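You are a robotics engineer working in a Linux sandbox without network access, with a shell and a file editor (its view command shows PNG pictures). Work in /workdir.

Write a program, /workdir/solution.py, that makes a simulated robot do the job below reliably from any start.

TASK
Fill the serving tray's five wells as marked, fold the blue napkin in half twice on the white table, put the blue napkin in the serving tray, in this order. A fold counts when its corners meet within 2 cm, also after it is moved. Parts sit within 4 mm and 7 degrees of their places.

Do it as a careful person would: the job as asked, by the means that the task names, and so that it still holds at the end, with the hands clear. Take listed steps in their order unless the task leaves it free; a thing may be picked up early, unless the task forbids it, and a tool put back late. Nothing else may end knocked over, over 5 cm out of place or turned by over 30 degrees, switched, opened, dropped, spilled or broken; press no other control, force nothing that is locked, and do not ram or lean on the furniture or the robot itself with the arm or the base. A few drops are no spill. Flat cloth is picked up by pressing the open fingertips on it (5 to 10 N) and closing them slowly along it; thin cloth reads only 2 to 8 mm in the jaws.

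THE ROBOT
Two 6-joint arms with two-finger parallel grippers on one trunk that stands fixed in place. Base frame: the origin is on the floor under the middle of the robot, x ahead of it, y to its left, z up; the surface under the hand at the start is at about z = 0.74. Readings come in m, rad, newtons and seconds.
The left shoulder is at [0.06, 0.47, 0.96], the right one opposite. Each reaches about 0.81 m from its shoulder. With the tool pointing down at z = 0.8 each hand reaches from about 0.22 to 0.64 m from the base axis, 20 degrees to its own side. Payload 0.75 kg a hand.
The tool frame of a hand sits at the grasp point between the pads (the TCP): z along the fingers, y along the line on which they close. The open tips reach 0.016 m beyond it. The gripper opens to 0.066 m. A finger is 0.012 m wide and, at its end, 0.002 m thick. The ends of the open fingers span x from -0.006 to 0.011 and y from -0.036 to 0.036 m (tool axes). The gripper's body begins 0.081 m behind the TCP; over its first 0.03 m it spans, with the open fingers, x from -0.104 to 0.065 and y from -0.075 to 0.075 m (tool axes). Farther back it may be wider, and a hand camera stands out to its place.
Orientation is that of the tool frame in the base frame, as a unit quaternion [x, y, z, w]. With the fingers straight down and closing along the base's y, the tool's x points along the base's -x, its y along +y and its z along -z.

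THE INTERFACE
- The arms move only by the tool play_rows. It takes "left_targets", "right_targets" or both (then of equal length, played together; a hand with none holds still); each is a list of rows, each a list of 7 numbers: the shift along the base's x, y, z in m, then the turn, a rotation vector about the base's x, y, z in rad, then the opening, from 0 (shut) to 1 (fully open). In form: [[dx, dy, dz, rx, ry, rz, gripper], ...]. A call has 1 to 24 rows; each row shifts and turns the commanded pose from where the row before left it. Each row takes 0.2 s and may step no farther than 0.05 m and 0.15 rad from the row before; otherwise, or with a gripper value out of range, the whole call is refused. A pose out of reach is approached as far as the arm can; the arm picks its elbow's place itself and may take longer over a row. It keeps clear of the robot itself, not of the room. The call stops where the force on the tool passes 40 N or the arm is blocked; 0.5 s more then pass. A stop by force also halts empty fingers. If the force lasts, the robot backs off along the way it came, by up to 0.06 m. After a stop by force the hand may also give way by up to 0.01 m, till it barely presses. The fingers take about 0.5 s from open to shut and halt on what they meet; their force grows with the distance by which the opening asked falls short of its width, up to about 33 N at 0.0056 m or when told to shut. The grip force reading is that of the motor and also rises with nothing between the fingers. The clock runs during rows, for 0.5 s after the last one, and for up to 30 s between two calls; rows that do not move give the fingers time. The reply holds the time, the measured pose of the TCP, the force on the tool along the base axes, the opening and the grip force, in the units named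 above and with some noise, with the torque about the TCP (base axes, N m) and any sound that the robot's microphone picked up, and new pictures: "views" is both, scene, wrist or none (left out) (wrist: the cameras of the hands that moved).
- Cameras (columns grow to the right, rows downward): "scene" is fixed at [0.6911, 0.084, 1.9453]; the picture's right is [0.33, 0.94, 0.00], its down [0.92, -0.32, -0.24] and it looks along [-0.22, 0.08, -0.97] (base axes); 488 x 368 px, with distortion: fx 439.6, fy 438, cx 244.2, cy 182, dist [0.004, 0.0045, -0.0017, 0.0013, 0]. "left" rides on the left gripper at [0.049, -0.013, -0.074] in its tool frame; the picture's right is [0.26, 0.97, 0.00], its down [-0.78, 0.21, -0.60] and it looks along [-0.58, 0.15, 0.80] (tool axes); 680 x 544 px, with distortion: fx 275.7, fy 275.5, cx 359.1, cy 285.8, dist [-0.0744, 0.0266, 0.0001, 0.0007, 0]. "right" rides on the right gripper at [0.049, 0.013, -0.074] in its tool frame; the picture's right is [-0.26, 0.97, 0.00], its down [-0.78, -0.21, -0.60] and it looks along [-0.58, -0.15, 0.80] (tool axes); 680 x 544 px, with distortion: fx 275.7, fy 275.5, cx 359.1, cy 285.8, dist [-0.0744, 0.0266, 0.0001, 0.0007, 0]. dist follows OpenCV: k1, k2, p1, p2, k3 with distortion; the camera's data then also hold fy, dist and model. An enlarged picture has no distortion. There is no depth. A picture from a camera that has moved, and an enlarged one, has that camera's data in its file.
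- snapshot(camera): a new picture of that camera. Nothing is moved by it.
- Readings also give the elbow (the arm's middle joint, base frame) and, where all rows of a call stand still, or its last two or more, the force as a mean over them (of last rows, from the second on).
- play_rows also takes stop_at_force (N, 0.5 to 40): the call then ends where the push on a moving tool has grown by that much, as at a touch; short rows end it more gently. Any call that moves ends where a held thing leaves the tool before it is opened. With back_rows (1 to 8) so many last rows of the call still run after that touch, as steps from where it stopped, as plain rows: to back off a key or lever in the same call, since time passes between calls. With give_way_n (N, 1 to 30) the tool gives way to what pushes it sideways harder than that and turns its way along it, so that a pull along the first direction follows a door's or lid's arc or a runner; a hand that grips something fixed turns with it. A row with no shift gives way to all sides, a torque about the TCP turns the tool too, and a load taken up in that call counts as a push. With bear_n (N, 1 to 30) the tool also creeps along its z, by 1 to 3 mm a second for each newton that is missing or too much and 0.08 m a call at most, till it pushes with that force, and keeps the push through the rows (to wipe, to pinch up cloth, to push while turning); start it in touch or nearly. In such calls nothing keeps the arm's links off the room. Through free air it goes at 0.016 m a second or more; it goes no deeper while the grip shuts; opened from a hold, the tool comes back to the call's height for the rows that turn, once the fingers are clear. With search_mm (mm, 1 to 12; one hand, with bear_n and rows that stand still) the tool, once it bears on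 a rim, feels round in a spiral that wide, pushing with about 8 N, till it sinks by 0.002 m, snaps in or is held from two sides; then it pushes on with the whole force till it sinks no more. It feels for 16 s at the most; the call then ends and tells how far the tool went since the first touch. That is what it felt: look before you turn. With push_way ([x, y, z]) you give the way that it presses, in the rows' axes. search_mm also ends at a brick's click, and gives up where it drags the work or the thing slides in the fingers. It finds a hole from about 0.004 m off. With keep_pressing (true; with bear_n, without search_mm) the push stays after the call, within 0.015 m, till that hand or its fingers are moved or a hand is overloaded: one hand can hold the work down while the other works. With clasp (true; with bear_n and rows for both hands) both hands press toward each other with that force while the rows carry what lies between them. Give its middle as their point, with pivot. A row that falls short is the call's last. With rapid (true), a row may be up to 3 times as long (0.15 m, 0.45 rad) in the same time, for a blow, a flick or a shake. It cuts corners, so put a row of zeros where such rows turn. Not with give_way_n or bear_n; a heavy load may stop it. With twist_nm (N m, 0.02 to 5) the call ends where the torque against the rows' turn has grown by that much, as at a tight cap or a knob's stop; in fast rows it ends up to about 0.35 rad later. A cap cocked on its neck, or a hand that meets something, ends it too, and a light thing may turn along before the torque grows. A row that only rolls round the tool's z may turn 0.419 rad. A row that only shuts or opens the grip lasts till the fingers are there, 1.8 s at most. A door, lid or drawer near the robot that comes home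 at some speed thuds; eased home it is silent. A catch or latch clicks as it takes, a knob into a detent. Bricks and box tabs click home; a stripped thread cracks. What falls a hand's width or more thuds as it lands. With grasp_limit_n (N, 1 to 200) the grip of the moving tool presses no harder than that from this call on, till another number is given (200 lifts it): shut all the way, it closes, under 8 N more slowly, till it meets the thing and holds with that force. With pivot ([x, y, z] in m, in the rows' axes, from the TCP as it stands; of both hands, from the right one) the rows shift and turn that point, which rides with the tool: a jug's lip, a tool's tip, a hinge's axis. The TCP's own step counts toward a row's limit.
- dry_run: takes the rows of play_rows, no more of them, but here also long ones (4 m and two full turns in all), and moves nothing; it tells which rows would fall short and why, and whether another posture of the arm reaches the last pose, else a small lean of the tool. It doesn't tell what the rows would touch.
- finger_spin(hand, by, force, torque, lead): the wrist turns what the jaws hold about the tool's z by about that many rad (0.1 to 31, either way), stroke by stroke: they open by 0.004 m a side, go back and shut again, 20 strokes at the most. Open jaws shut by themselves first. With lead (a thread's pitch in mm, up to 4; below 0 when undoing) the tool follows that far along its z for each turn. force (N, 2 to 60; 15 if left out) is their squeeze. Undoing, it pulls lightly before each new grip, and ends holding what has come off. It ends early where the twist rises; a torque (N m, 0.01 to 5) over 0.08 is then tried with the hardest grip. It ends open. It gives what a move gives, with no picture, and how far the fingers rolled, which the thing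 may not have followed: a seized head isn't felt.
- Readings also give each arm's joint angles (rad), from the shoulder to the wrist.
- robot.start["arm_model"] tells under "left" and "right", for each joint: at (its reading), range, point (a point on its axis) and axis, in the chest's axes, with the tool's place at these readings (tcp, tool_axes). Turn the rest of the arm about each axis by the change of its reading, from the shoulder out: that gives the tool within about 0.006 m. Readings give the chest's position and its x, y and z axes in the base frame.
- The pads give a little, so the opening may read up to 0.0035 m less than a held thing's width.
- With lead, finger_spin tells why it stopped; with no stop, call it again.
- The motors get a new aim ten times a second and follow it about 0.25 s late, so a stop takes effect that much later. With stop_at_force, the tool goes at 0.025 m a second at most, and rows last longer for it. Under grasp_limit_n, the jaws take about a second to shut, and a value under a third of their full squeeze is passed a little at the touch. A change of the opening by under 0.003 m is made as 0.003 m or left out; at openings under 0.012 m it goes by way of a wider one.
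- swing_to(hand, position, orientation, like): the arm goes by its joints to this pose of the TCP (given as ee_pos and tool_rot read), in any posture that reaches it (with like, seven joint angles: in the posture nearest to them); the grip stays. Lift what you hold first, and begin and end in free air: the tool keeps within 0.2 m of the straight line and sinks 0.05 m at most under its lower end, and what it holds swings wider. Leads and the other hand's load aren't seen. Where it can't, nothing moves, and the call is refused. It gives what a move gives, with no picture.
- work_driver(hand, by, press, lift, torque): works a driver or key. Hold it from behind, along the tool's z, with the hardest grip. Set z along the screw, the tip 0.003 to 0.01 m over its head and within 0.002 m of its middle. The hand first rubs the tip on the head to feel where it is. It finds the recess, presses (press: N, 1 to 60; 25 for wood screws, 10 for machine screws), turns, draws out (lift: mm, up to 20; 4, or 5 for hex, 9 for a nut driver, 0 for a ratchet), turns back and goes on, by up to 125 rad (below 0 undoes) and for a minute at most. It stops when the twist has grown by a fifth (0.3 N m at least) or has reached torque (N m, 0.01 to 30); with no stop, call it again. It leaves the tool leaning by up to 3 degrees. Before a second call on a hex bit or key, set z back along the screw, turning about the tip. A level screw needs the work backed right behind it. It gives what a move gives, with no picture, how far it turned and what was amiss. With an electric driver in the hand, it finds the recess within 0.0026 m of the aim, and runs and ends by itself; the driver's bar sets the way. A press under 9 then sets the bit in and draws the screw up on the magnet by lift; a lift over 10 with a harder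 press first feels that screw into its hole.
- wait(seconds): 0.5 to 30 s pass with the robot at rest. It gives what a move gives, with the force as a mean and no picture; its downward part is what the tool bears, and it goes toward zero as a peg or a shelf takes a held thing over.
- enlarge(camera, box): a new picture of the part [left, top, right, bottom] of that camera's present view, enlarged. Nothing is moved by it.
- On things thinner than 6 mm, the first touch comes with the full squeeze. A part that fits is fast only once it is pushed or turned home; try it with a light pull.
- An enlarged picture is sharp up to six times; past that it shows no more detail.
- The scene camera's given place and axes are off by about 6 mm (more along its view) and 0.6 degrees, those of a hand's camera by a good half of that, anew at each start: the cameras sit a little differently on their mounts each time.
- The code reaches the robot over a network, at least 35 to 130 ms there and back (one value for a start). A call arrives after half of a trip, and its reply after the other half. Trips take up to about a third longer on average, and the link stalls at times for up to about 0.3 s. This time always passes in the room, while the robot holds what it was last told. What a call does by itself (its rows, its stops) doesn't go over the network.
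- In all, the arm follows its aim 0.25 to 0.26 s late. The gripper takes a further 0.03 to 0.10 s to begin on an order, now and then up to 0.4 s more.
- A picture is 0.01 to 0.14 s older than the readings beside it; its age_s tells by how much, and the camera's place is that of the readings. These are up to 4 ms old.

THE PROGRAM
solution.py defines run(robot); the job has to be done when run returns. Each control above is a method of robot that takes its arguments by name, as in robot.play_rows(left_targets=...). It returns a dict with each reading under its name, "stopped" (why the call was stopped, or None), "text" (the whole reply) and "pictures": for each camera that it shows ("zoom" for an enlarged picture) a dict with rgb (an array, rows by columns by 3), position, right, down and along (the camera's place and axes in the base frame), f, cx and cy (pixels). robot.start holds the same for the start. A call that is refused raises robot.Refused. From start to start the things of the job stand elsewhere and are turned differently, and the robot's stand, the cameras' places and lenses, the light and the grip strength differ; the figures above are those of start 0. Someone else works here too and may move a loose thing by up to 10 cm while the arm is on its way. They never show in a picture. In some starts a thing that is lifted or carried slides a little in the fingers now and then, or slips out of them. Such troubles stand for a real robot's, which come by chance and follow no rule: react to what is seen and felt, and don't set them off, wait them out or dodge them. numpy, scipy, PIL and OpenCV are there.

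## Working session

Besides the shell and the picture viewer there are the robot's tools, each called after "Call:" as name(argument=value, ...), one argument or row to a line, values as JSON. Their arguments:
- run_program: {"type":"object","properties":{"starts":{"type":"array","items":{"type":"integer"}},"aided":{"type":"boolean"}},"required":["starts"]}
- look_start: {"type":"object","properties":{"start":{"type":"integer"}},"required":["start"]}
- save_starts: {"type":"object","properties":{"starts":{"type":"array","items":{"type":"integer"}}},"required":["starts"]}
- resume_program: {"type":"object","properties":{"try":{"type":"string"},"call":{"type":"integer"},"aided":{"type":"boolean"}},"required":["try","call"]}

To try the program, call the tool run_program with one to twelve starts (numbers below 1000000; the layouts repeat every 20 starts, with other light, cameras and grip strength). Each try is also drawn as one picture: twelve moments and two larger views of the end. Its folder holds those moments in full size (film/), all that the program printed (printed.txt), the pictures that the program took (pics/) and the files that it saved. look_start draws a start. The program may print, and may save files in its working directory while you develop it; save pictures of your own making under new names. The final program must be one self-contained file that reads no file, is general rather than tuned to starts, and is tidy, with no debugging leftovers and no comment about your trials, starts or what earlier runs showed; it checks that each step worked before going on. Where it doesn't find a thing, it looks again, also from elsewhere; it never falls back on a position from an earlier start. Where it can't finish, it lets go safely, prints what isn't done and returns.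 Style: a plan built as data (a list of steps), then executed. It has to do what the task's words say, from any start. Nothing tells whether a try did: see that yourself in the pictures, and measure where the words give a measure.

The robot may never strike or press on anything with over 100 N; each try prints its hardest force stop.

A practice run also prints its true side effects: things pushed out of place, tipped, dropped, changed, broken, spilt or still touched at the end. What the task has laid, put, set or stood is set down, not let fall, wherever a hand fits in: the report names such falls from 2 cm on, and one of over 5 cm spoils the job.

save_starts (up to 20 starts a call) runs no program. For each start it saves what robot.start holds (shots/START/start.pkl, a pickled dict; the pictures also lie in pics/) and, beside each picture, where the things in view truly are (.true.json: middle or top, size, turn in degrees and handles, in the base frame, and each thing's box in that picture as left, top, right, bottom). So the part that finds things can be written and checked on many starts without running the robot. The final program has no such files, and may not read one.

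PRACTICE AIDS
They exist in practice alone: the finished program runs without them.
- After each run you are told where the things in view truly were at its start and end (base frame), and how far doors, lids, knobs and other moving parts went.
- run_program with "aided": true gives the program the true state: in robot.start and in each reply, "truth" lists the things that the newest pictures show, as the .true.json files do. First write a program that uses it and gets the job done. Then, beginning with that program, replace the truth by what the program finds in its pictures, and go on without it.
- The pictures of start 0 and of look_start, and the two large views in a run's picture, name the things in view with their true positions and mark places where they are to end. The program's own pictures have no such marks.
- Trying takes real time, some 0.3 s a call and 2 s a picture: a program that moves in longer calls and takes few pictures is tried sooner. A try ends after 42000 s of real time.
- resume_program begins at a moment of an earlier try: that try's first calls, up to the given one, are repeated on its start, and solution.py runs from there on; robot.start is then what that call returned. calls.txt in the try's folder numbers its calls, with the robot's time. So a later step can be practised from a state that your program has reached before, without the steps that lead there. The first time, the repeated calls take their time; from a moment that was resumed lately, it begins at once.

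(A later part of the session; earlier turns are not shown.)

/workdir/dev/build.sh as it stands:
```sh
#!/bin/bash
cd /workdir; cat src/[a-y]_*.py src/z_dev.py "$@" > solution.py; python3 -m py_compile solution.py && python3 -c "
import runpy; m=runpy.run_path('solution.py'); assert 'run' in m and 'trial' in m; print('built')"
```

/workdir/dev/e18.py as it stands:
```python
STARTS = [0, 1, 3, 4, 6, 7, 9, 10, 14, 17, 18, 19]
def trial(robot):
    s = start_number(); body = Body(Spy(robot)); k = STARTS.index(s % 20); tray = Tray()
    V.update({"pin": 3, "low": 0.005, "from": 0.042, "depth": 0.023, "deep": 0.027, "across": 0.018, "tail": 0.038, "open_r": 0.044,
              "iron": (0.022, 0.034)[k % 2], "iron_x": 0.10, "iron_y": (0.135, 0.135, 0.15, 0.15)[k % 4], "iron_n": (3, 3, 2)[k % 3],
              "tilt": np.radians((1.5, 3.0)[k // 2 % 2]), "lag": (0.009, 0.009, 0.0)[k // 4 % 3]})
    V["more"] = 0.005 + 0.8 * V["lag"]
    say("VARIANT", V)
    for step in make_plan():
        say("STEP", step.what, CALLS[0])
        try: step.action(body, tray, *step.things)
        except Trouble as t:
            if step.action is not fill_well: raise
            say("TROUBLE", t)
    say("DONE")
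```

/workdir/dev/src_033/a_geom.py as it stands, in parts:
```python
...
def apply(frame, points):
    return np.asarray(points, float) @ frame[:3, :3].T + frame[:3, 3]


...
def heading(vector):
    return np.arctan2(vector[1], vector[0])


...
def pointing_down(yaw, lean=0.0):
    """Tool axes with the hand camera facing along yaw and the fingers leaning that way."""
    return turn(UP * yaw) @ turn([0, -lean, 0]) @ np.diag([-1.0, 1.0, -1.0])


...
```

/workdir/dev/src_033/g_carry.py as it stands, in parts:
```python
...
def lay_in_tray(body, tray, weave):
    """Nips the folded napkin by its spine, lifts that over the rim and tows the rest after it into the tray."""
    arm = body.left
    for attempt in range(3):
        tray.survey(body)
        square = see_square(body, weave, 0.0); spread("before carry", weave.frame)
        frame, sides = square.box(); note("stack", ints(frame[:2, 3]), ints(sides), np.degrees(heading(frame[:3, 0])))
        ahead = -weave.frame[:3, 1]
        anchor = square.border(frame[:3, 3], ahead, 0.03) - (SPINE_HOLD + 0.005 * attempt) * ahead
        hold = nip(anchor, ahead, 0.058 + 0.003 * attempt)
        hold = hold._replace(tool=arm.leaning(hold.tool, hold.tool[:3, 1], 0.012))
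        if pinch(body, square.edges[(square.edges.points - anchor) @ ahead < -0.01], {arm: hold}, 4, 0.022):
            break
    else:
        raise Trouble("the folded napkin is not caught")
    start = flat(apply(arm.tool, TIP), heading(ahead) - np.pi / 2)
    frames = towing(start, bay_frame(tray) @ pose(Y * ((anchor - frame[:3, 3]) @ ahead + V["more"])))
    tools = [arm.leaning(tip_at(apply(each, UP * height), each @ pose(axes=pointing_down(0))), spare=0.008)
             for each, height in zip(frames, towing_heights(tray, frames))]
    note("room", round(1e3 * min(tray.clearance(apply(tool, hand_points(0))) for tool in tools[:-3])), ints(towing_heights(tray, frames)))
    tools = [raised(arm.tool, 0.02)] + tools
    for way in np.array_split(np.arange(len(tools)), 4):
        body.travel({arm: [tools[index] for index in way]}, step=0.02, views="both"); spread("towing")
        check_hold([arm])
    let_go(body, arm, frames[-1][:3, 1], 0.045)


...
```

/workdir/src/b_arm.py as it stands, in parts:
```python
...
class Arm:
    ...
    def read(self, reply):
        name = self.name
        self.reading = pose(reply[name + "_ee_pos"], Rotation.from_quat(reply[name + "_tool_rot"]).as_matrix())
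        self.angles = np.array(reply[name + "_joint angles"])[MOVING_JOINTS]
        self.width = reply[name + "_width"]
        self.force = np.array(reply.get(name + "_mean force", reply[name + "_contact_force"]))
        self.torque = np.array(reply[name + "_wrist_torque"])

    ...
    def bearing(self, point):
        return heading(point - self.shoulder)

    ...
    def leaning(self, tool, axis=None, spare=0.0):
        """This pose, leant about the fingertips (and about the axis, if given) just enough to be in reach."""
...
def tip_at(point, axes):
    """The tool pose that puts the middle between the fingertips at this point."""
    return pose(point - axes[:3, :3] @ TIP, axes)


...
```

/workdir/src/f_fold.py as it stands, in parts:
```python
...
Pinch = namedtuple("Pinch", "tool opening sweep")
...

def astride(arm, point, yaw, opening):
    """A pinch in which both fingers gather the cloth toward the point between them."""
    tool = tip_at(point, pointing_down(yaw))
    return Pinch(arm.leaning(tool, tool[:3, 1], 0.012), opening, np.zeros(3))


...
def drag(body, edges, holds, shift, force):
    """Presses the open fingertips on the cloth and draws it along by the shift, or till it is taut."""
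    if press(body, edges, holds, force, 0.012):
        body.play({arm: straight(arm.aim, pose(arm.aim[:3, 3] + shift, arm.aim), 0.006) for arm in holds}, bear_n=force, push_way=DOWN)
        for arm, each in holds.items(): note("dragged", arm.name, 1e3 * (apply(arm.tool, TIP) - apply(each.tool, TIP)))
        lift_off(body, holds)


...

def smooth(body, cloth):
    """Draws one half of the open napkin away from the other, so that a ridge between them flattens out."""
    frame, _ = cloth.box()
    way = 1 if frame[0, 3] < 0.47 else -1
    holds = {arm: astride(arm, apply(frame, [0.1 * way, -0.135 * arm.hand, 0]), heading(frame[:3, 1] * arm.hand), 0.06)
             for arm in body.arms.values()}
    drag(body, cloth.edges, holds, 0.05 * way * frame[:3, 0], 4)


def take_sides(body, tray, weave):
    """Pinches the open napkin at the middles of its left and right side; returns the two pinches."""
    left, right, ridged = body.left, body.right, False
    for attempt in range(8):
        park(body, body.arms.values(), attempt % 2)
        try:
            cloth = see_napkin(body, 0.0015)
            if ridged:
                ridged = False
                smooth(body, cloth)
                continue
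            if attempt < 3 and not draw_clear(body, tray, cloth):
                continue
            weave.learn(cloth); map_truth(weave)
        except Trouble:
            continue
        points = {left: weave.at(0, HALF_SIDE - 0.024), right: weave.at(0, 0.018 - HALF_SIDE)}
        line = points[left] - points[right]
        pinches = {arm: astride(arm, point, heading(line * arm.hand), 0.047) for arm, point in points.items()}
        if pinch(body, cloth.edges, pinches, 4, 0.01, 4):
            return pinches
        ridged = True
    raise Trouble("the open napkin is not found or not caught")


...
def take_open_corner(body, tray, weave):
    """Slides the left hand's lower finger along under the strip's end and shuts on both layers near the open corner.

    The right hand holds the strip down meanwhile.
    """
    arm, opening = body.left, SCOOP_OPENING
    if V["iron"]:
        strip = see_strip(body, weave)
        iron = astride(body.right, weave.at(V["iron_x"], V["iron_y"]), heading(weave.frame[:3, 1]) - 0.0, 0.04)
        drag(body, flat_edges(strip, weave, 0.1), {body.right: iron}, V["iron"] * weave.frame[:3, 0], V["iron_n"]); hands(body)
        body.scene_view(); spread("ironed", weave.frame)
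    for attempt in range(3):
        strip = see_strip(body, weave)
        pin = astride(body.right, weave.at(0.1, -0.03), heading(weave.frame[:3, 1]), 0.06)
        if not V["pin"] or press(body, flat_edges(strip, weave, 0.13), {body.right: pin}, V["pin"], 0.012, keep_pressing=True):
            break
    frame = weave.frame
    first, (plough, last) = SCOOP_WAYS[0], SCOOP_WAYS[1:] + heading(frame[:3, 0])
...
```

```bash
cd /workdir && python3 - <<'EOF'
def sub(path, old, new, count=1):
    s=open(path).read(); assert s.count(old)>=1, (path, old); open(path,'w').write(s.replace(old,new,count))
f='src/f_fold.py'
sub(f,'''def astride(arm, point, yaw, opening):
    """A pinch in which both fingers gather the cloth toward the point between them."""
    tool = tip_at(point, pointing_down(yaw))
    return Pinch(arm.leaning(tool, tool[:3, 1], 0.012), opening, np.zeros(3))
''','''def astride(arm, point, yaw, opening, spare=0.012):
    """A pinch in which both fingers gather the cloth toward the point between them."""
    tool = tip_at(point, pointing_down(yaw))
    return Pinch(arm.leaning(tool, tool[:3, 1], spare), opening, np.zeros(3))
''')
sub(f,'''    holds = {arm: astride(arm, apply(frame, [0.1 * way, -0.135 * arm.hand, 0]), heading(frame[:3, 1] * arm.hand), 0.06)
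             for arm in body.arms.values()}
    drag(body, cloth.edges, holds, 0.05 * way * frame[:3, 0], 4)
''','''    points = {arm: apply(frame, [0.08 * way, -0.125 * arm.hand, 0]) for arm in body.arms.values()}
    holds = {arm: astride(arm, point, arm.bearing(point), 0.05, 0.035 + 0.02 * way) for arm, point in points.items()}
    drag(body, cloth.edges, holds, 0.05 * way * frame[:3, 0], 4)
''')
sub(f,'''        iron = astride(body.right, weave.at(V["iron_x"], V["iron_y"]), heading(weave.frame[:3, 1]) - 0.0, 0.04)
''','''        point = weave.at(V["iron_x"], V["iron_y"])
        iron = astride(body.right, point, body.right.bearing(point) + 0.25, 0.036, 0.035)
''')
EOF
python3 dev/t35.py dev/e18.py 1 | cut -c1-200 | sed -n 24,42p;  python3 dev/t35.py dev/e18.py 0,3,4,6,7,9,10,14,17,18,19 q | cut -c1-160; cat dev/fake.py | head -80
```

```text
14 35.7 [('r', [240, -500, 991], [-10, -34, 131, 0, 82, 8])] room 127
    sides [1, 182, 0, 181]
STEP take the folded napkin's open corner 14
15 36.8 [('r', [234, -498, 978], [-9, -33, 132, 0, 82, 7])] room 127
WARN call 16 {'hands': np.float64(0.037)}
16 40.7 [('r', [448, 24, 840], [49, 41, 73, 17, 34, -30])] room 127
WARN call 17 {'hands': np.float64(0.008)}
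17 42.0 [('r', [457, 44, 760], [49, 54, 65, 18, 31, -30])] room 127
WARN call 18 {'hands': np.float64(0.019)}
18 44.5 [('r', [455, 39, 741], [49, 56, 65, 18, 30, -31])] room 127
    pressed right [-1.1 -1.4  1. ] [-0.4  0.3  0. ]
WARN call 19 {'hands': np.float64(0.027)}
19 45.8 [('r', [477, 40, 741], [48, 59, 59, 18, 34, -31])] room 127
    dragged right [20.9 -1.2  1. ]
WARN call 20 {'hands': np.float64(0.024)}
20 47.3 [('r', [472, 18, 852], [46, 43, 68, 17, 38, -31])] room 127
    hands 57 [106, -22, 90] [  45.  -18. -121.] [ 17.  38. -31.]
22 51.2 [('r', [240, -501, 991], [-10, -34, 131, 0, 82, 7])] room 127
23 54.9 [('r', [460, -119, 845], [41, 41, 66, 0, 72, -50])] room 127
===== 0
    draw clear 0.03
    draw clear 0.0
    left_y -0.009999999999999974
WARN call 22 {'hands': np.float64(0.037)}
WARN call 23 {'hands': np.float64(0.005)}
WARN call 24 {'hands': np.float64(0.014)}
WARN call 25 {'hands': np.float64(0.022)}
WARN call 26 {'hands': np.float64(0.024)}
FOLD2 misses closed, open [[0, 1], [1, 1]]
    room 36 [35, 56, 62, 62, 62, 62, 62, 62, 62, 62, 62, 62, 62, 62, 62, 62, 62, 62, 62, 62, 62, 62, 62, 62, 62, 62, 62, 62, 60, 49, 39, 28, 18]
FINAL seated 5 margins [49, 24] [51, 24] sides [182, 182]
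DONE
===== 3
    draw clear 0.0
    left_y 0.02000000000000001
WARN call 16 {'hands': np.float64(0.036)}
WARN call 17 {'hands': np.float64(0.005)}
WARN call 18 {'hands': np.float64(0.013)}
WARN call 19 {'hands': np.float64(0.021)}
WARN call 20 {'hands': np.float64(0.024)}
FOLD2 misses closed, open [[0, 1], [1, 1]]
    room 38 [35, 54, 62, 62, 62, 62, 62, 62, 62, 62, 62, 62, 62, 62, 62, 62, 62, 62, 62, 62, 62, 62, 62, 62, 62, 62, 62, 62, 62, 55, 46, 37, 27, 18]
58 136.1 [('l', [504, 425, 757], [6, 36, 95, 0, 49, 18])] room 11
FINAL seated 5 margins [51, 24] [49, 24] sides [183, 182]
DONE
===== 4
    draw clear 0.04
    draw clear 0.0
    left_y 0.02500000000000001
WARN call 25 {'hands': np.float64(0.036)}
WARN call 26 {'hands': np.float64(0.004)}
WARN call 27 {'hands': np.float64(0.014)}
WARN call 28 {'hands': np.float64(0.022)}
WARN call 29 {'hands': np.float64(0.024)}
FOLD2 misses closed, open [[0, 1], [1, 1]]
    room 38 [35, 50, 62, 62, 62, 62, 62, 62, 62, 62, 62, 62, 62, 62, 62, 62, 62, 62, 62, 62, 62, 62, 62, 62, 62, 62, 62, 56, 46, 37, 27, 18]
67 156.6 [('l', [428, 421, 757], [8, 26, 115, 0, 40, 4])] room 11
FINAL seated 5 margins [51, 24] [49, 24] sides [182, 182]
DONE
===== 6
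    draw clear 0.05
    draw clear 0.0
    left_y 0.045
WARN call 22 {'hands': np.float64(0.037)}
WARN call 23 {'hands': np.float64(0.008)}
WARN call 24 {'hands': np.float64(0.019)}
WARN call 25 {'hands': np.float64(0.026)}
WARN call 26 {'hands': np.float64(0.024)}
FOLD2 misses closed, open [[0, 1], [1, 1]]
    room 38 [35, 49, 62, 62, 62, 62, 62, 62, 62, 62, 62, 62, 62, 62, 62, 62, 62, 62, 62, 62, 62, 62, 62, 62, 62, 62, 62, 62, 61, 50, 39, 29, 18]
64 151.9 [('l', [457, 443, 757], [4, 29, 108, 0, 43, 1])] room 11
FINAL seated 5 margins [51, 24] [49, 24] sides [182, 182]
DONE
===== 7
    draw clear 0.0
    left_y 0.04
WARN call 16 {'hands': np.float64(0.037)}
WARN call 17 {'hands': np.float64(0.007)}
WARN call 18 {'hands': np.float64(0.018)}
WARN call 19 {'hands': np.float64(0.025)}
WARN call 20 {'hands': np.float64(0.024)}
FOLD2 misses closed, open [[0, 1], [1, 1]]
    room 40 [35, 50, 62, 62, 62, 62, 62, 62, 70, 79, 87, 96, 104, 104, 104, 112, 112, 112, 112, 112, 112, 103, 95, 86, 78, 69, 62, 62, 62, 62, 62, 62, 62, 55, 4
59 137.6 [('l', [440, 516, 762], [-7, 26, 113, 0, 40, -10])] room 1
FINAL seated 5 margins [85, 25] [15, 23] sides [182, 182]
DONE
===== 9
    draw clear 0.0
    left_y 0.02000000000000001
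WARN call 16 {'hands': np.float64(0.036)}
WARN call 17 {'hands': np.float64(0.005)}
WARN call 18 {'hands': np.float64(0.013)}
WARN call 19 {'hands': np.float64(0.021)}
WARN call 20 {'hands': np.float64(0.024)}
FOLD2 misses closed, open [[0, 1], [1, 1]]
    room 38 [35, 50, 62, 62, 62, 62, 62, 62, 62, 62, 62, 62, 62, 62, 62, 62, 62, 62, 62, 62, 62, 62, 62, 62, 62, 62, 58, 48, 38, 28, 18]
58 135.5 [('l', [406, 412, 757], [10, 23, 120, 0, 37, 9])] room 11
FINAL seated 5 margins [51, 24] [49, 24] sides [182, 182]
DONE
===== 10
    draw clear 0.0
    left_y 0.045
WARN call 16 {'hands': np.float64(0.037)}
WARN call 17 {'hands': np.float64(0.008)}
WARN call 18 {'hands': np.float64(0.019)}
WARN call 19 {'hands': np.float64(0.027)}
WARN call 20 {'hands': np.float64(0.024)}
FOLD2 misses closed, open [[0, 1], [1, 1]]
    room 37 [35, 54, 62, 62, 62, 62, 62, 62, 62, 62, 62, 62, 62, 62, 62, 62, 62, 62, 62, 62, 62, 62, 62, 62, 62, 62, 62, 58, 48, 38, 28, 18]
59 136.6 [('l', [623, 417, 767], [5, 56, 54, 0, 70, -7])] room 1
FINAL seated 5 margins [50, 23] [50, 25] sides [182, 182]
DONE
===== 14
    draw clear 0.0
    left_y 0.035
WARN call 16 {'hands': np.float64(0.037)}
WARN call 17 {'hands': np.float64(0.005)}
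WARN call 18 {'hands': np.float64(0.016)}
WARN call 19 {'hands': np.float64(0.024)}
WARN call 20 {'hands': np.float64(0.024)}
FOLD2 misses closed, open [[0, 1], [1, 1]]
    room 42 [35, 50, 62, 62, 62, 62, 69, 77, 86, 94, 103, 112, 112, 112, 112, 112, 112, 112, 112, 104, 104, 104, 104, 95, 87, 78, 69, 62, 62, 62, 62, 62, 58, 48
58 136.3 [('l', [483, 481, 757], [-2, 32, 102, 0, 46, 4])] room 11
59 137.6 [('l', [485, 504, 767], [-5, 31, 102, 0, 46, 1])] room 3
FINAL seated 5 margins [85, 25] [15, 23] sides [182, 182]
DONE
===== 17
    draw clear 0.03
    draw clear 0.0
    left_y 0.030000000000000006
WARN call 22 {'hands': np.float64(0.036)}
WARN call 23 {'hands': np.float64(0.005)}
WARN call 24 {'hands': np.float64(0.015)}
WARN call 25 {'hands': np.float64(0.023)}
WARN call 26 {'hands': np.float64(0.024)}
FOLD2 misses closed, open [[0, 1], [1, 1]]
    room 37 [35, 53, 62, 62, 62, 62, 62, 62, 62, 62, 62, 62, 62, 62, 62, 62, 62, 62, 62, 62, 62, 62, 62, 62, 62, 62, 62, 62, 57, 47, 37, 28, 18]
FINAL seated 5 margins [49, 24] [51, 24] sides [182, 182]
DONE
===== 18
    draw clear 0.0
    left_y 0.02500000000000001
WARN call 16 {'hands': np.float64(0.036)}
WARN call 17 {'hands': np.float64(0.004)}
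WARN call 18 {'hands': np.float64(0.014)}
WARN call 19 {'hands': np.float64(0.022)}
WARN call 20 {'hands': np.float64(0.024)}
FOLD2 misses closed, open [[0, 1], [1, 1]]
    room 38 [35, 50, 62, 62, 62, 62, 62, 62, 62, 62, 62, 62, 62, 62, 62, 62, 62, 62, 62, 62, 62, 62, 62, 62, 62, 62, 55, 46, 37, 27, 18]
59 136.4 [('l', [478, 426, 763], [6, 31, 103, 0, 45, -7])] room 0
FINAL seated 5 margins [50, 23] [50, 25] sides [182, 183]
DONE
===== 19
    draw clear 0.0
    left_y 0.045
WARN call 16 {'hands': np.float64(0.037)}
WARN call 17 {'hands': np.float64(0.008)}
WARN call 18 {'hands': np.float64(0.019)}
WARN call 19 {'hands': np.float64(0.026)}
WARN call 20 {'hands': np.float64(0.024)}
FOLD2 misses closed, open [[0, 1], [1, 1]]
    room 38 [35, 51, 62, 62, 62, 62, 62, 62, 62, 62, 62, 62, 62, 62, 62, 62, 62, 62, 62, 62, 62, 62, 62, 62, 62, 62, 62, 62, 62, 57, 47, 37, 28, 18]
FINAL seated 5 margins [49, 23] [50, 24] sides [183, 183]
DONE
"""kinematic stand-in for the robot: checks code paths, reach and clearances"""
import sys, numpy as np, offl, util, cv2
class Fake:
    class Refused(Exception): pass
    def __init__(s, S, n, zooms=()):
        s.S = S; s.start = offl.start(n); s.arms = {h: S.Arm(h, s.start) for h in S.HANDS}; s.cmd = {h: a.command for h, a in s.arms.items()}; s.w = {h: 0.066 for h in S.HANDS}; s.t = 0; s.zooms = list(zooms); s.n = 0; s.wr = {h: 1 for h in S.HANDS}; s.q = {}
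    def reply(s, pictures={}):
        r = dict(t=s.t, text="", stopped=None, pictures=pictures)
        for h, a in s.arms.items():
            q = s.q[h] = a.angles_for(s.cmd[h], s.wr[h]); r.update({h + "_ee_pos": s.cmd[h][:3, 3], h + "_tool_rot": s.S.Rotation.from_matrix(s.cmd[h][:3, :3]).as_quat(), h + "_joint angles": np.insert(q, 2, 0), h + "_width": max(s.w[h], 0.002), h + "_contact_force": [0, 0, 0], h + "_wrist_torque": [0, 0, 0]})
        return r
    def play_rows(s, views=None, bear_n=None, **k):
        S = s.S; s.n += 1; warn = {}
        n = max(len(k.get(h + "_targets", [])) for h in S.HANDS); assert 1 <= n <= 24
        for i in range(n):
            for h, a in s.arms.items():
                if h + "_targets" not in k: continue
                row = np.array(k[h + "_targets"][i]); assert np.linalg.norm(row[:3]) <= 0.05 and np.linalg.norm(row[3:6]) <= 0.15
                s.cmd[h] = t = S.nudged(s.cmd[h], row[:6]); s.w[h] = row[6] * 0.066
                tips = S.apply(t, S.TIP + np.array([[0, -0.5, 0], [0, 0.5, 0]]) * s.w[h])
                if bear_n: s.cmd[h] = t = S.raised(t, max(-0.004, 0.741 - tips[:, 2].min()))
                p = S.apply(t, S.HAND_POINTS[:500]); s.wr[h] = min((1, -1), key=lambda x: abs(a.angles_for(t, x) - s.q.get(h, a.angles)).max()); q = a.angles_for(t, s.wr[h]); jump = abs(q - s.q.get(h, q)).max(); s.q[h] = q
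                for name, bad in (("span", a.span(t) - S.LONGEST_SPAN), ("joints", max((a.limits[:, 0] + 0.08 - q).max(), (q - a.limits[:, 1] + 0.08).max())), ("plate", np.minimum(0.192 - p[:, 0], 0.84 - p[:, 2]).max()), ("table", 0.745 - p[:, 2].min()), ("jump", jump - 0.6), ("singular", 0.15 - abs(q[4]))):
                    if bad > 0: warn[h, name] = max(warn.get((h, name), 0), round(bad, 3))
            c = S.box_distance(S.apply(S.inverse(s.cmd['left']) @ s.cmd['right'], S.HAND_POINTS), S.HAND_BOXES)
            if c < 0.045: warn["hands"] = min(warn.get("hands", 1), round(c, 3))
        s.t += 0.5 + 0.2 * n
        if warn: print("WARN call", s.n, warn)
        return s.reply({h: s.start["pictures"][h] for h in S.HANDS})
    def swing_to(s, hand, position, orientation, like):
        s.n += 1; s.t += 2; s.cmd[hand] = s.S.pose(position, s.S.Rotation.from_quat(orientation).as_matrix()); s.wr[hand] = np.sign(like[5]); return s.reply()
    def snapshot(s, camera): s.n += 1; return s.reply({camera: s.start["pictures"][camera]})
    def enlarge(s, camera, box):
        s.n += 1; z = s.zooms.pop(0) if len(s.zooms) > 1 else s.zooms[0]; z, shift = z if isinstance(z, tuple) else (z, (0, 0))
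        p = util.loadpic(z) if isinstance(z, str) else dict(z)
        if len(shift) > 2:
            m = np.array([1, -1, 1]); p = {**p, "position": p["position"] * m, "right": -m * p["right"], "down": m * p["down"], "along": m * p["along"], "rgb": p["rgb"][:, ::-1].copy(), "cx": p["rgb"].shape[1] - 1 - p["cx"]}
        p["position"] = p["position"] + [*shift[:2], 0]; return s.reply({"zoom": p})
```

```bash
cd /workdir && sed -i 's/let_go(body, arm, frames\[-1\]\[:3, 1\], 0.045)/let_go(body, arm, frames[-1][:3, 1], 0.04)/' src/g_carry.py && for d in 0.0 -0.2 -0.4; do sed -i -E "s/body.right.bearing\(point\) [+-] [0-9.-]+,/body.right.bearing(point) + $d,/" src/f_fold.py; echo $d; python3 dev/t35.py dev/e18.py 4 | cut -c1-200 | grep -A12 "open corner" | grep -v STEP; done
```

```text
0.0
24 57.9 [('r', [234, -498, 978], [-9, -33, 132, 0, 82, 7])] room 93
WARN call 25 {'hands': np.float64(0.022)}
25 61.8 [('r', [445, 12, 843], [51, 42, 69, 0, 43, 0])] room 93
WARN call 26 {'hands': np.float64(0.003)}
26 63.1 [('r', [461, 21, 760], [51, 54, 63, 0, 38, 0])] room 93
WARN call 27 {'hands': np.float64(0.011)}
27 65.6 [('r', [455, 19, 741], [51, 55, 63, 0, 37, 0])] room 93
    pressed right [-1.1 -1.4  1. ] [-0.4  0.3  0. ]
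WARN call 28 {'hands': np.float64(0.02)}
28 66.9 [('r', [477, 20, 741], [49, 58, 57, 1, 41, -2])] room 93
    dragged right [20.9 -1.1  1. ]
WARN call 29 {'hands': np.float64(0.018)}
-0.2
24 57.9 [('r', [234, -498, 978], [-9, -33, 132, 0, 82, 7])] room 93
WARN call 25 {'hands': np.float64(0.012)}
25 61.8 [('r', [440, 14, 843], [54, 42, 70, -8, 43, 19])] room 93
WARN call 26 {'hands': np.float64(0.0)}
26 63.1 [('r', [461, 22, 760], [53, 54, 63, -9, 39, 19])] room 93
WARN call 27 {'hands': np.float64(0.011)}
27 65.6 [('r', [455, 19, 741], [53, 55, 63, -9, 38, 19])] room 93
    pressed right [-1.1 -1.4  1. ] [-0.4  0.3  0. ]
WARN call 28 {'hands': np.float64(0.019)}
28 66.9 [('r', [477, 20, 741], [51, 58, 57, -7, 41, 16])] room 93
    dragged right [20.9 -1.1  1. ]
WARN call 29 {'hands': np.float64(0.005)}
-0.4
24 57.9 [('r', [234, -498, 978], [-9, -33, 132, 0, 82, 7])] room 93
WARN call 25 {'hands': np.float64(0.005)}
25 61.8 [('r', [438, 17, 842], [57, 42, 70, -19, 43, 39])] room 93
WARN call 26 {'hands': np.float64(0.0)}
26 63.1 [('r', [460, 22, 760], [55, 54, 64, -20, 38, 41])] room 93
WARN call 27 {'hands': np.float64(0.004)}
27 65.6 [('r', [455, 19, 741], [55, 55, 64, -21, 37, 41])] room 93
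    pressed right [-1.1 -1.4  1.1] [-0.4  0.3 -0. ]
WARN call 28 {'hands': np.float64(0.012)}
28 66.9 [('r', [477, 20, 741], [53, 58, 59, -18, 40, 37])] room 93
    dragged right [20.9 -1.1  1.1]
WARN call 29 {'hands': np.float64(0.01)}
```

```bash
cd /workdir && for d in 0.6 0.8 1.0; do sed -i -E "s/body.right.bearing\(point\) [+-] [0-9.-]+,/body.right.bearing(point) + $d,/" src/f_fold.py; echo $d; python3 dev/t35.py dev/e18.py 4 | cut -c1-200 | grep -A13 "open corner" | grep -v STEP; done
```

```text
0.6
24 57.9 [('r', [234, -498, 978], [-9, -33, 132, 0, 82, 7])] room 93
25 61.6 [('r', [456, -2, 839], [42, 42, 73, 34, 43, -65])] room 93
WARN call 26 {'hands': np.float64(0.031)}
26 62.9 [('r', [457, 25, 760], [44, 54, 65, 35, 39, -65])] room 93
WARN call 27 {'hands': np.float64(0.04)}
27 65.4 [('r', [455, 19, 741], [44, 56, 66, 36, 38, -66])] room 93
    pressed right [-1.1 -1.4  1.1] [-0.4  0.3  0. ]
28 66.7 [('r', [477, 20, 741], [43, 59, 59, 34, 42, -65])] room 93
    dragged right [20.9 -1.1  1.1]
WARN call 29 {'hands': np.float64(0.04)}
29 68.2 [('r', [481, -6, 851], [40, 44, 66, 32, 47, -63])] room 93
    hands 74 [115, -26, 87] [  55.  -17. -130.] [ 32.  47. -63.]
31 71.9 [('r', [240, -501, 991], [-10, -34, 131, 0, 82, 7])] room 93
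0.8
24 57.9 [('r', [234, -498, 978], [-9, -33, 132, 0, 82, 7])] room 93
25 62.0 [('r', [463, -13, 828], [35, 46, 76, 65, 50, -105])] room 93
26 63.3 [('r', [457, 24, 759], [38, 58, 68, 67, 46, -105])] room 93
WARN call 27 {('right', 'table'): np.float64(0.003)}
27 65.8 [('r', [455, 19, 741], [38, 59, 68, 68, 46, -106])] room 93
    pressed right [-1.1 -1.3  1.1] [-0.4  0.3 -0. ]
WARN call 28 {('right', 'table'): np.float64(0.003)}
28 67.1 [('r', [476, 20, 741], [37, 63, 60, 64, 48, -102])] room 93
    dragged right [20.9 -1.1  1.1]
29 68.6 [('r', [487, -18, 840], [33, 48, 70, 61, 53, -100])] room 93
    hands 102 [121, -37, 76] [  55.  -17. -130.] [  61.   53. -100.]
31 72.9 [('r', [240, -501, 991], [-10, -34, 131, 0, 82, 8])] room 93
32 76.6 [('r', [461, -139, 845], [40, 38, 71, 0, 69, -51])] room 93
1.0
24 57.9 [('r', [234, -498, 978], [-9, -33, 132, 0, 82, 7])] room 93
25 62.2 [('r', [470, -8, 834], [36, 52, 58, 47, 63, -94])] room 93
26 63.5 [('r', [457, 24, 760], [39, 63, 52, 49, 58, -93])] room 93
27 66.0 [('r', [455, 19, 741], [39, 64, 52, 49, 58, -95])] room 93
    pressed right [-1.1 -1.4  1.1] [-0.4  0.3  0. ]
WARN call 28 {('right', 'span'): np.float64(0.016), ('right', 'joints'): np.float64(0.075)}
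28 67.3 [('r', [477, 20, 741], [37, 70, 41, 46, 63, -91])] room 93
    dragged right [20.9 -1.1  1.1]
WARN call 29 {('right', 'span'): np.float64(0.005), ('right', 'joints'): np.float64(0.009)}
29 68.8 [('r', [494, -11, 847], [34, 56, 49, 45, 68, -90])] room 93
    hands 110 [128, -30, 84] [  55.  -17. -130.] [ 45.  68. -90.]
31 73.3 [('r', [240, -501, 991], [-10, -34, 131, 0, 82, 8])] room 93
32 77.0 [('r', [461, -139, 845], [40, 38, 71, 0, 69, -51])] room 93
```

```bash
cd /workdir && python3 - <<'EOF'
import re
f='src/f_fold.py'; s=open(f).read()
s=re.sub(r'body.right.bearing\(point\) \+ 1.0, 0.036, 0.035', 'heading(weave.frame[:3, 1]), 0.036, 0.028', s); open(f,'w').write(s)
EOF
python3 dev/t35.py dev/e18.py 0,1,3,4,6,7,9,10,14,17,18,19 q | cut -c1-120 | grep -v 'room\|FINAL\|FOLD2\|left_y\|draw clear'
# force one miss at the first pinch to exercise smoothing
cat > dev/e18m.py <<'EOF'
exec(open('/workdir/dev/e18.py').read())
_pinch = pinch; _n = [0]
def pinch(*a):
    _n[0] += 1; r = _pinch(*a)
    return r and _n[0] != 1
EOF
for s in 1 3 5 8 ; do sed -i "s/^exec.*/exec(open('\/workdir\/dev\/e18.py').read())/" dev/e18m.py; python3 dev/t35.py dev/e18m.py $s | cut -c1-170 | sed -n '/closed right/,/left_y/p' | head -16; done
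```

```text
===== 0
WARN call 23 {'hands': np.float64(0.02)}
WARN call 24 {'hands': np.float64(0.028)}
WARN call 25 {'hands': np.float64(0.035)}
WARN call 26 {'hands': np.float64(0.033)}
DONE
===== 1
DONE
===== 3
WARN call 17 {'hands': np.float64(0.034)}
WARN call 18 {'hands': np.float64(0.043)}
WARN call 20 {'hands': np.float64(0.044)}
DONE
===== 4
WARN call 26 {'hands': np.float64(0.037)}
DONE
===== 6
DONE
===== 7
DONE
===== 9
WARN call 17 {'hands': np.float64(0.034)}
WARN call 18 {'hands': np.float64(0.043)}
WARN call 20 {'hands': np.float64(0.044)}
DONE
===== 10
DONE
===== 14
WARN call 17 {'hands': np.float64(0.044)}
DONE
===== 17
WARN call 23 {'hands': np.float64(0.04)}
DONE
===== 18
WARN call 17 {'hands': np.float64(0.036)}
DONE
===== 19
DONE
    closed right [-1.9 -1.1  1. ] WIDTH 2.0
7 20.9 [('l', [117, 704, 989], [-76, -22, 123, 0, 78, -59]), ('r', [117, -663, 989], [-73, -30, 128, 0, 80, -56])] room 354
8 25.8 [('l', [421, -2, 847], [53, 49, 50, 0, 71, 0]), ('r', [388, -242, 841], [35, 18, 106, 0, 54, 0])] room 235
9 27.1 [('l', [428, -1, 760], [52, 58, 51, 0, 62, 0]), ('r', [382, -251, 752], [34, 29, 110, 0, 42, 0])] room 190
10 29.6 [('l', [422, 1, 741], [52, 59, 52, 0, 61, 0]), ('r', [381, -248, 741], [35, 31, 110, 0, 40, 0])] room 184
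    pressed left [-1.3  1.7  1. ] [0.4 0.3 0. ]
    pressed right [-1.8 -1.2  1. ] [-0.3  0.4 -0. ]
11 31.9 [('l', [373, 9, 741], [56, 51, 68, -1, 53, 4]), ('r', [332, -240, 741], [40, 27, 118, 0, 36, 5])] room 182
    dragged left [-50.7   9.8   1. ]
    dragged right [-51.2   6.8   1. ]
12 33.4 [('l', [374, 7, 860], [56, 39, 67, -1, 64, 4]), ('r', [340, -236, 848], [40, 12, 114, 0, 52, 6])] room 241
13 37.3 [('l', [240, 562, 989], [-27, -29, 128, 0, 80, -10]), ('r', [240, -500, 991], [-10, -34, 131, 0, 82, 7])] room 247
    draw clear 0.0
14 41.6 [('l', [516, -9, 831], [34, 59, 48, 53, 60, -89]), ('r', [462, -355, 842], [16, 21, 102, 0, 56, -65])] room 151
WARN call 15 {('left', 'span'): np.float64(0.025), ('left', 'joints'): np.float64(0.138)}
15 42.9 [('l', [508, -45, 759], [37, 73, 34, 52, 58, -86]), ('r', [453, -360, 750], [16, 31, 106, 0, 44, -64])] room 122
    closed right [-1.8 -1.2  1. ] WIDTH 2.0
7 20.5 [('l', [117, 703, 989], [-76, -22, 123, 0, 78, -58]), ('r', [117, -663, 989], [-73, -30, 128, 0, 80, -56])] room 396
8 25.2 [('l', [415, 45, 846], [50, 46, 56, 0, 77, 0]), ('r', [411, -194, 843], [38, 26, 94, 0, 59, 0])] room 146
9 26.5 [('l', [416, 53, 754], [50, 54, 59, 0, 67, 0]), ('r', [408, -203, 753], [38, 35, 97, 0, 48, 0])] room 103
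10 29.0 [('l', [413, 52, 741], [50, 55, 60, 0, 66, 0]), ('r', [406, -201, 741], [38, 37, 97, 0, 47, 0])] room 96
    pressed left [-1.4  1.7  1. ] [ 0.4  0.3 -0. ]
    pressed right [-1.7 -1.3  1. ] [-0.3  0.4  0. ]
11 31.3 [('l', [363, 53, 741], [54, 49, 73, 0, 59, 4]), ('r', [356, -200, 741], [42, 32, 107, 0, 42, 4])] room 96
    dragged left [-51.4   2.9   1. ]
    dragged right [-51.7  -0.2   1. ]
12 32.8 [('l', [370, 47, 859], [54, 38, 68, 0, 71, 4]), ('r', [365, -195, 851], [42, 19, 103, 0, 56, 5])] room 158
13 36.5 [('l', [240, 562, 989], [-27, -29, 128, 0, 80, -10]), ('r', [240, -500, 991], [-10, -34, 131, 0, 82, 7])] room 256
    draw clear 0.0
14 40.4 [('l', [498, 36, 843], [38, 48, 56, 23, 60, -63]), ('r', [492, -296, 843], [22, 28, 89, 0, 62, -67])] room 138
15 41.7 [('l', [496, 16, 758], [40, 59, 52, 24, 55, -63]), ('r', [485, -303, 751], [22, 38, 92, 0, 50, -66])] room 96
16 44.0 [('l', [493, 21, 741], [40, 61, 53, 24, 54, -64]), ('r', [485, -300, 741], [22, 39, 92, 0, 49, -67])] room 85
    closed right [-1.9 -1.2  1. ] WIDTH 2.0
7 20.3 [('l', [117, 703, 989], [-76, -22, 123, 0, 78, -58]), ('r', [117, -663, 989], [-73, -30, 128, 0, 80, -56])] room 333
8 25.0 [('l', [399, 12, 847], [53, 51, 47, 0, 81, 0]), ('r', [396, -227, 842], [36, 21, 102, 0, 56, 0])] room 215
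9 26.3 [('l', [401, 20, 755], [53, 58, 51, 0, 71, 0]), ('r', [391, -236, 752], [35, 31, 106, 0, 44, 0])] room 176
10 28.8 [('l', [397, 19, 741], [53, 59, 52, 0, 70, 0]), ('r', [390, -234, 741], [36, 33, 106, 0, 42, 0])] room 172
    pressed left [-1.3  1.8  1. ] [ 0.4  0.3 -0. ]
    pressed right [-1.8 -1.3  1. ] [-0.3  0.4  0. ]
11 31.1 [('l', [347, 20, 741], [57, 52, 66, 0, 63, 4]), ('r', [340, -233, 741], [40, 28, 115, 0, 37, 5])] room 178
    dragged left [-51.3   3.    1. ]
    dragged right [-51.8  -0.    1. ]
12 32.6 [('l', [354, 14, 860], [57, 42, 61, 0, 75, 4]), ('r', [348, -228, 849], [40, 14, 112, 0, 53, 5])] room 213
13 36.5 [('l', [240, 562, 989], [-27, -29, 128, 0, 80, -10]), ('r', [240, -500, 991], [-10, -34, 131, 0, 82, 7])] room 205
    draw clear 0.0
14 40.6 [('l', [482, 8, 841], [40, 48, 60, 31, 54, -67]), ('r', [476, -330, 842], [19, 24, 96, 0, 58, -70])] room 171
15 41.9 [('l', [480, -17, 758], [42, 60, 54, 32, 49, -67]), ('r', [468, -335, 751], [19, 34, 100, 0, 46, -69])] room 151
16 44.2 [('l', [477, -12, 741], [42, 61, 54, 32, 49, -68]), ('r', [468, -334, 741], [19, 35, 100, 0, 45, -70])] room 142
    closed right [-1.8 -1.2  1. ] WIDTH 2.0
7 20.7 [('l', [117, 704, 989], [-76, -22, 123, 0, 78, -58]), ('r', [117, -663, 989], [-73, -30, 128, 0, 80, -56])] room 341
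8 26.0 [('l', [435, 131, 855], [60, 30, 119, -114, 52, 132]), ('r', [486, -271, 843], [25, 29, 87, 0, 62, 0])] room 74
WARN call 9 {('left', 'jump'): np.float64(2.067)}
9 27.7 [('l', [497, -1, 825], [47, 41, 92, 0, -12, 0]), ('r', [486, -271, 843], [25, 29, 87, 0, 62, 0])] room 115
10 29.0 [('l', [517, -32, 760], [48, 55, 78, 0, -10, 0]), ('r', [481, -279, 753], [24, 39, 90, 0, 52, 0])] room 103
WARN call 11 {('left', 'table'): np.float64(0.013)}
11 31.5 [('l', [516, -26, 741], [47, 57, 78, 0, -11, 0]), ('r', [479, -276, 741], [25, 40, 90, 0, 50, 0])] room 89
    pressed left [-1.5  1.6  1. ] [ 0.4  0.3 -0. ]
    pressed right [-2.  -0.9  1. ] [-0.2  0.5 -0. ]
WARN call 12 {('left', 'table'): np.float64(0.013), ('left', 'singular'): np.float64(0.087)}
12 33.8 [('l', [566, -34, 741], [44, 63, 63, -50, -4, 48]), ('r', [529, -283, 741], [22, 47, 76, 0, 57, -3])] room 91
    dragged left [48.  -5.7  1. ]
    dragged right [47.5 -8.2  1. ]
WARN call 13 {('left', 'singular'): np.float64(0.1)}
13 35.3 [('l', [543, -6, 838], [44, 45, 81, -36, -6, 34]), ('r', [539, -282, 858], [22, 36, 72, 0, 69, -3])] room 117
```

```bash
cd /workdir && python3 - <<'EOF'
f='src/f_fold.py'; s=open(f).read()
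a=s.index('def smooth'); b=s.index('def take_sides')
s=s[:a]+'''def smooth(body, cloth):
    """Draws the open napkin's near half toward the robot, so that a ridge in its middle flattens out."""
    frame, _ = cloth.box()
    points = {arm: apply(frame, [-0.08, -0.13 * arm.hand, 0]) for arm in body.arms.values()}
    drag(body, cloth.edges, {arm: astride(arm, point, arm.bearing(point), 0.05) for arm, point in points.items()}, -0.045 * frame[:3, 0], 4)


'''+s[b:]
open(f,'w').write(s)
EOF
sed -i 's/st\[.drag.\]+=0.06/st["drag"]=0.06*(n in (0,4,6,17))/' dev/t35.py
python3 dev/t35.py dev/e18m.py 0,1,2,3,4,5,6,8,9,11,12,13,15,16 q | cut -c1-150 | grep -v 'room\|FINAL\|FOLD2\|left_y\|draw clear\|hands'; dev/build.sh dev/e18.py
```

```text
===== 0
DONE
===== 1
DONE
===== 2
DONE
===== 3
DONE
===== 4
DONE
===== 5
DONE
===== 6
DONE
===== 8
DONE
===== 9
DONE
===== 11
DONE
===== 12
DONE
===== 13
DONE
===== 15
DONE
===== 16
DONE
built
```

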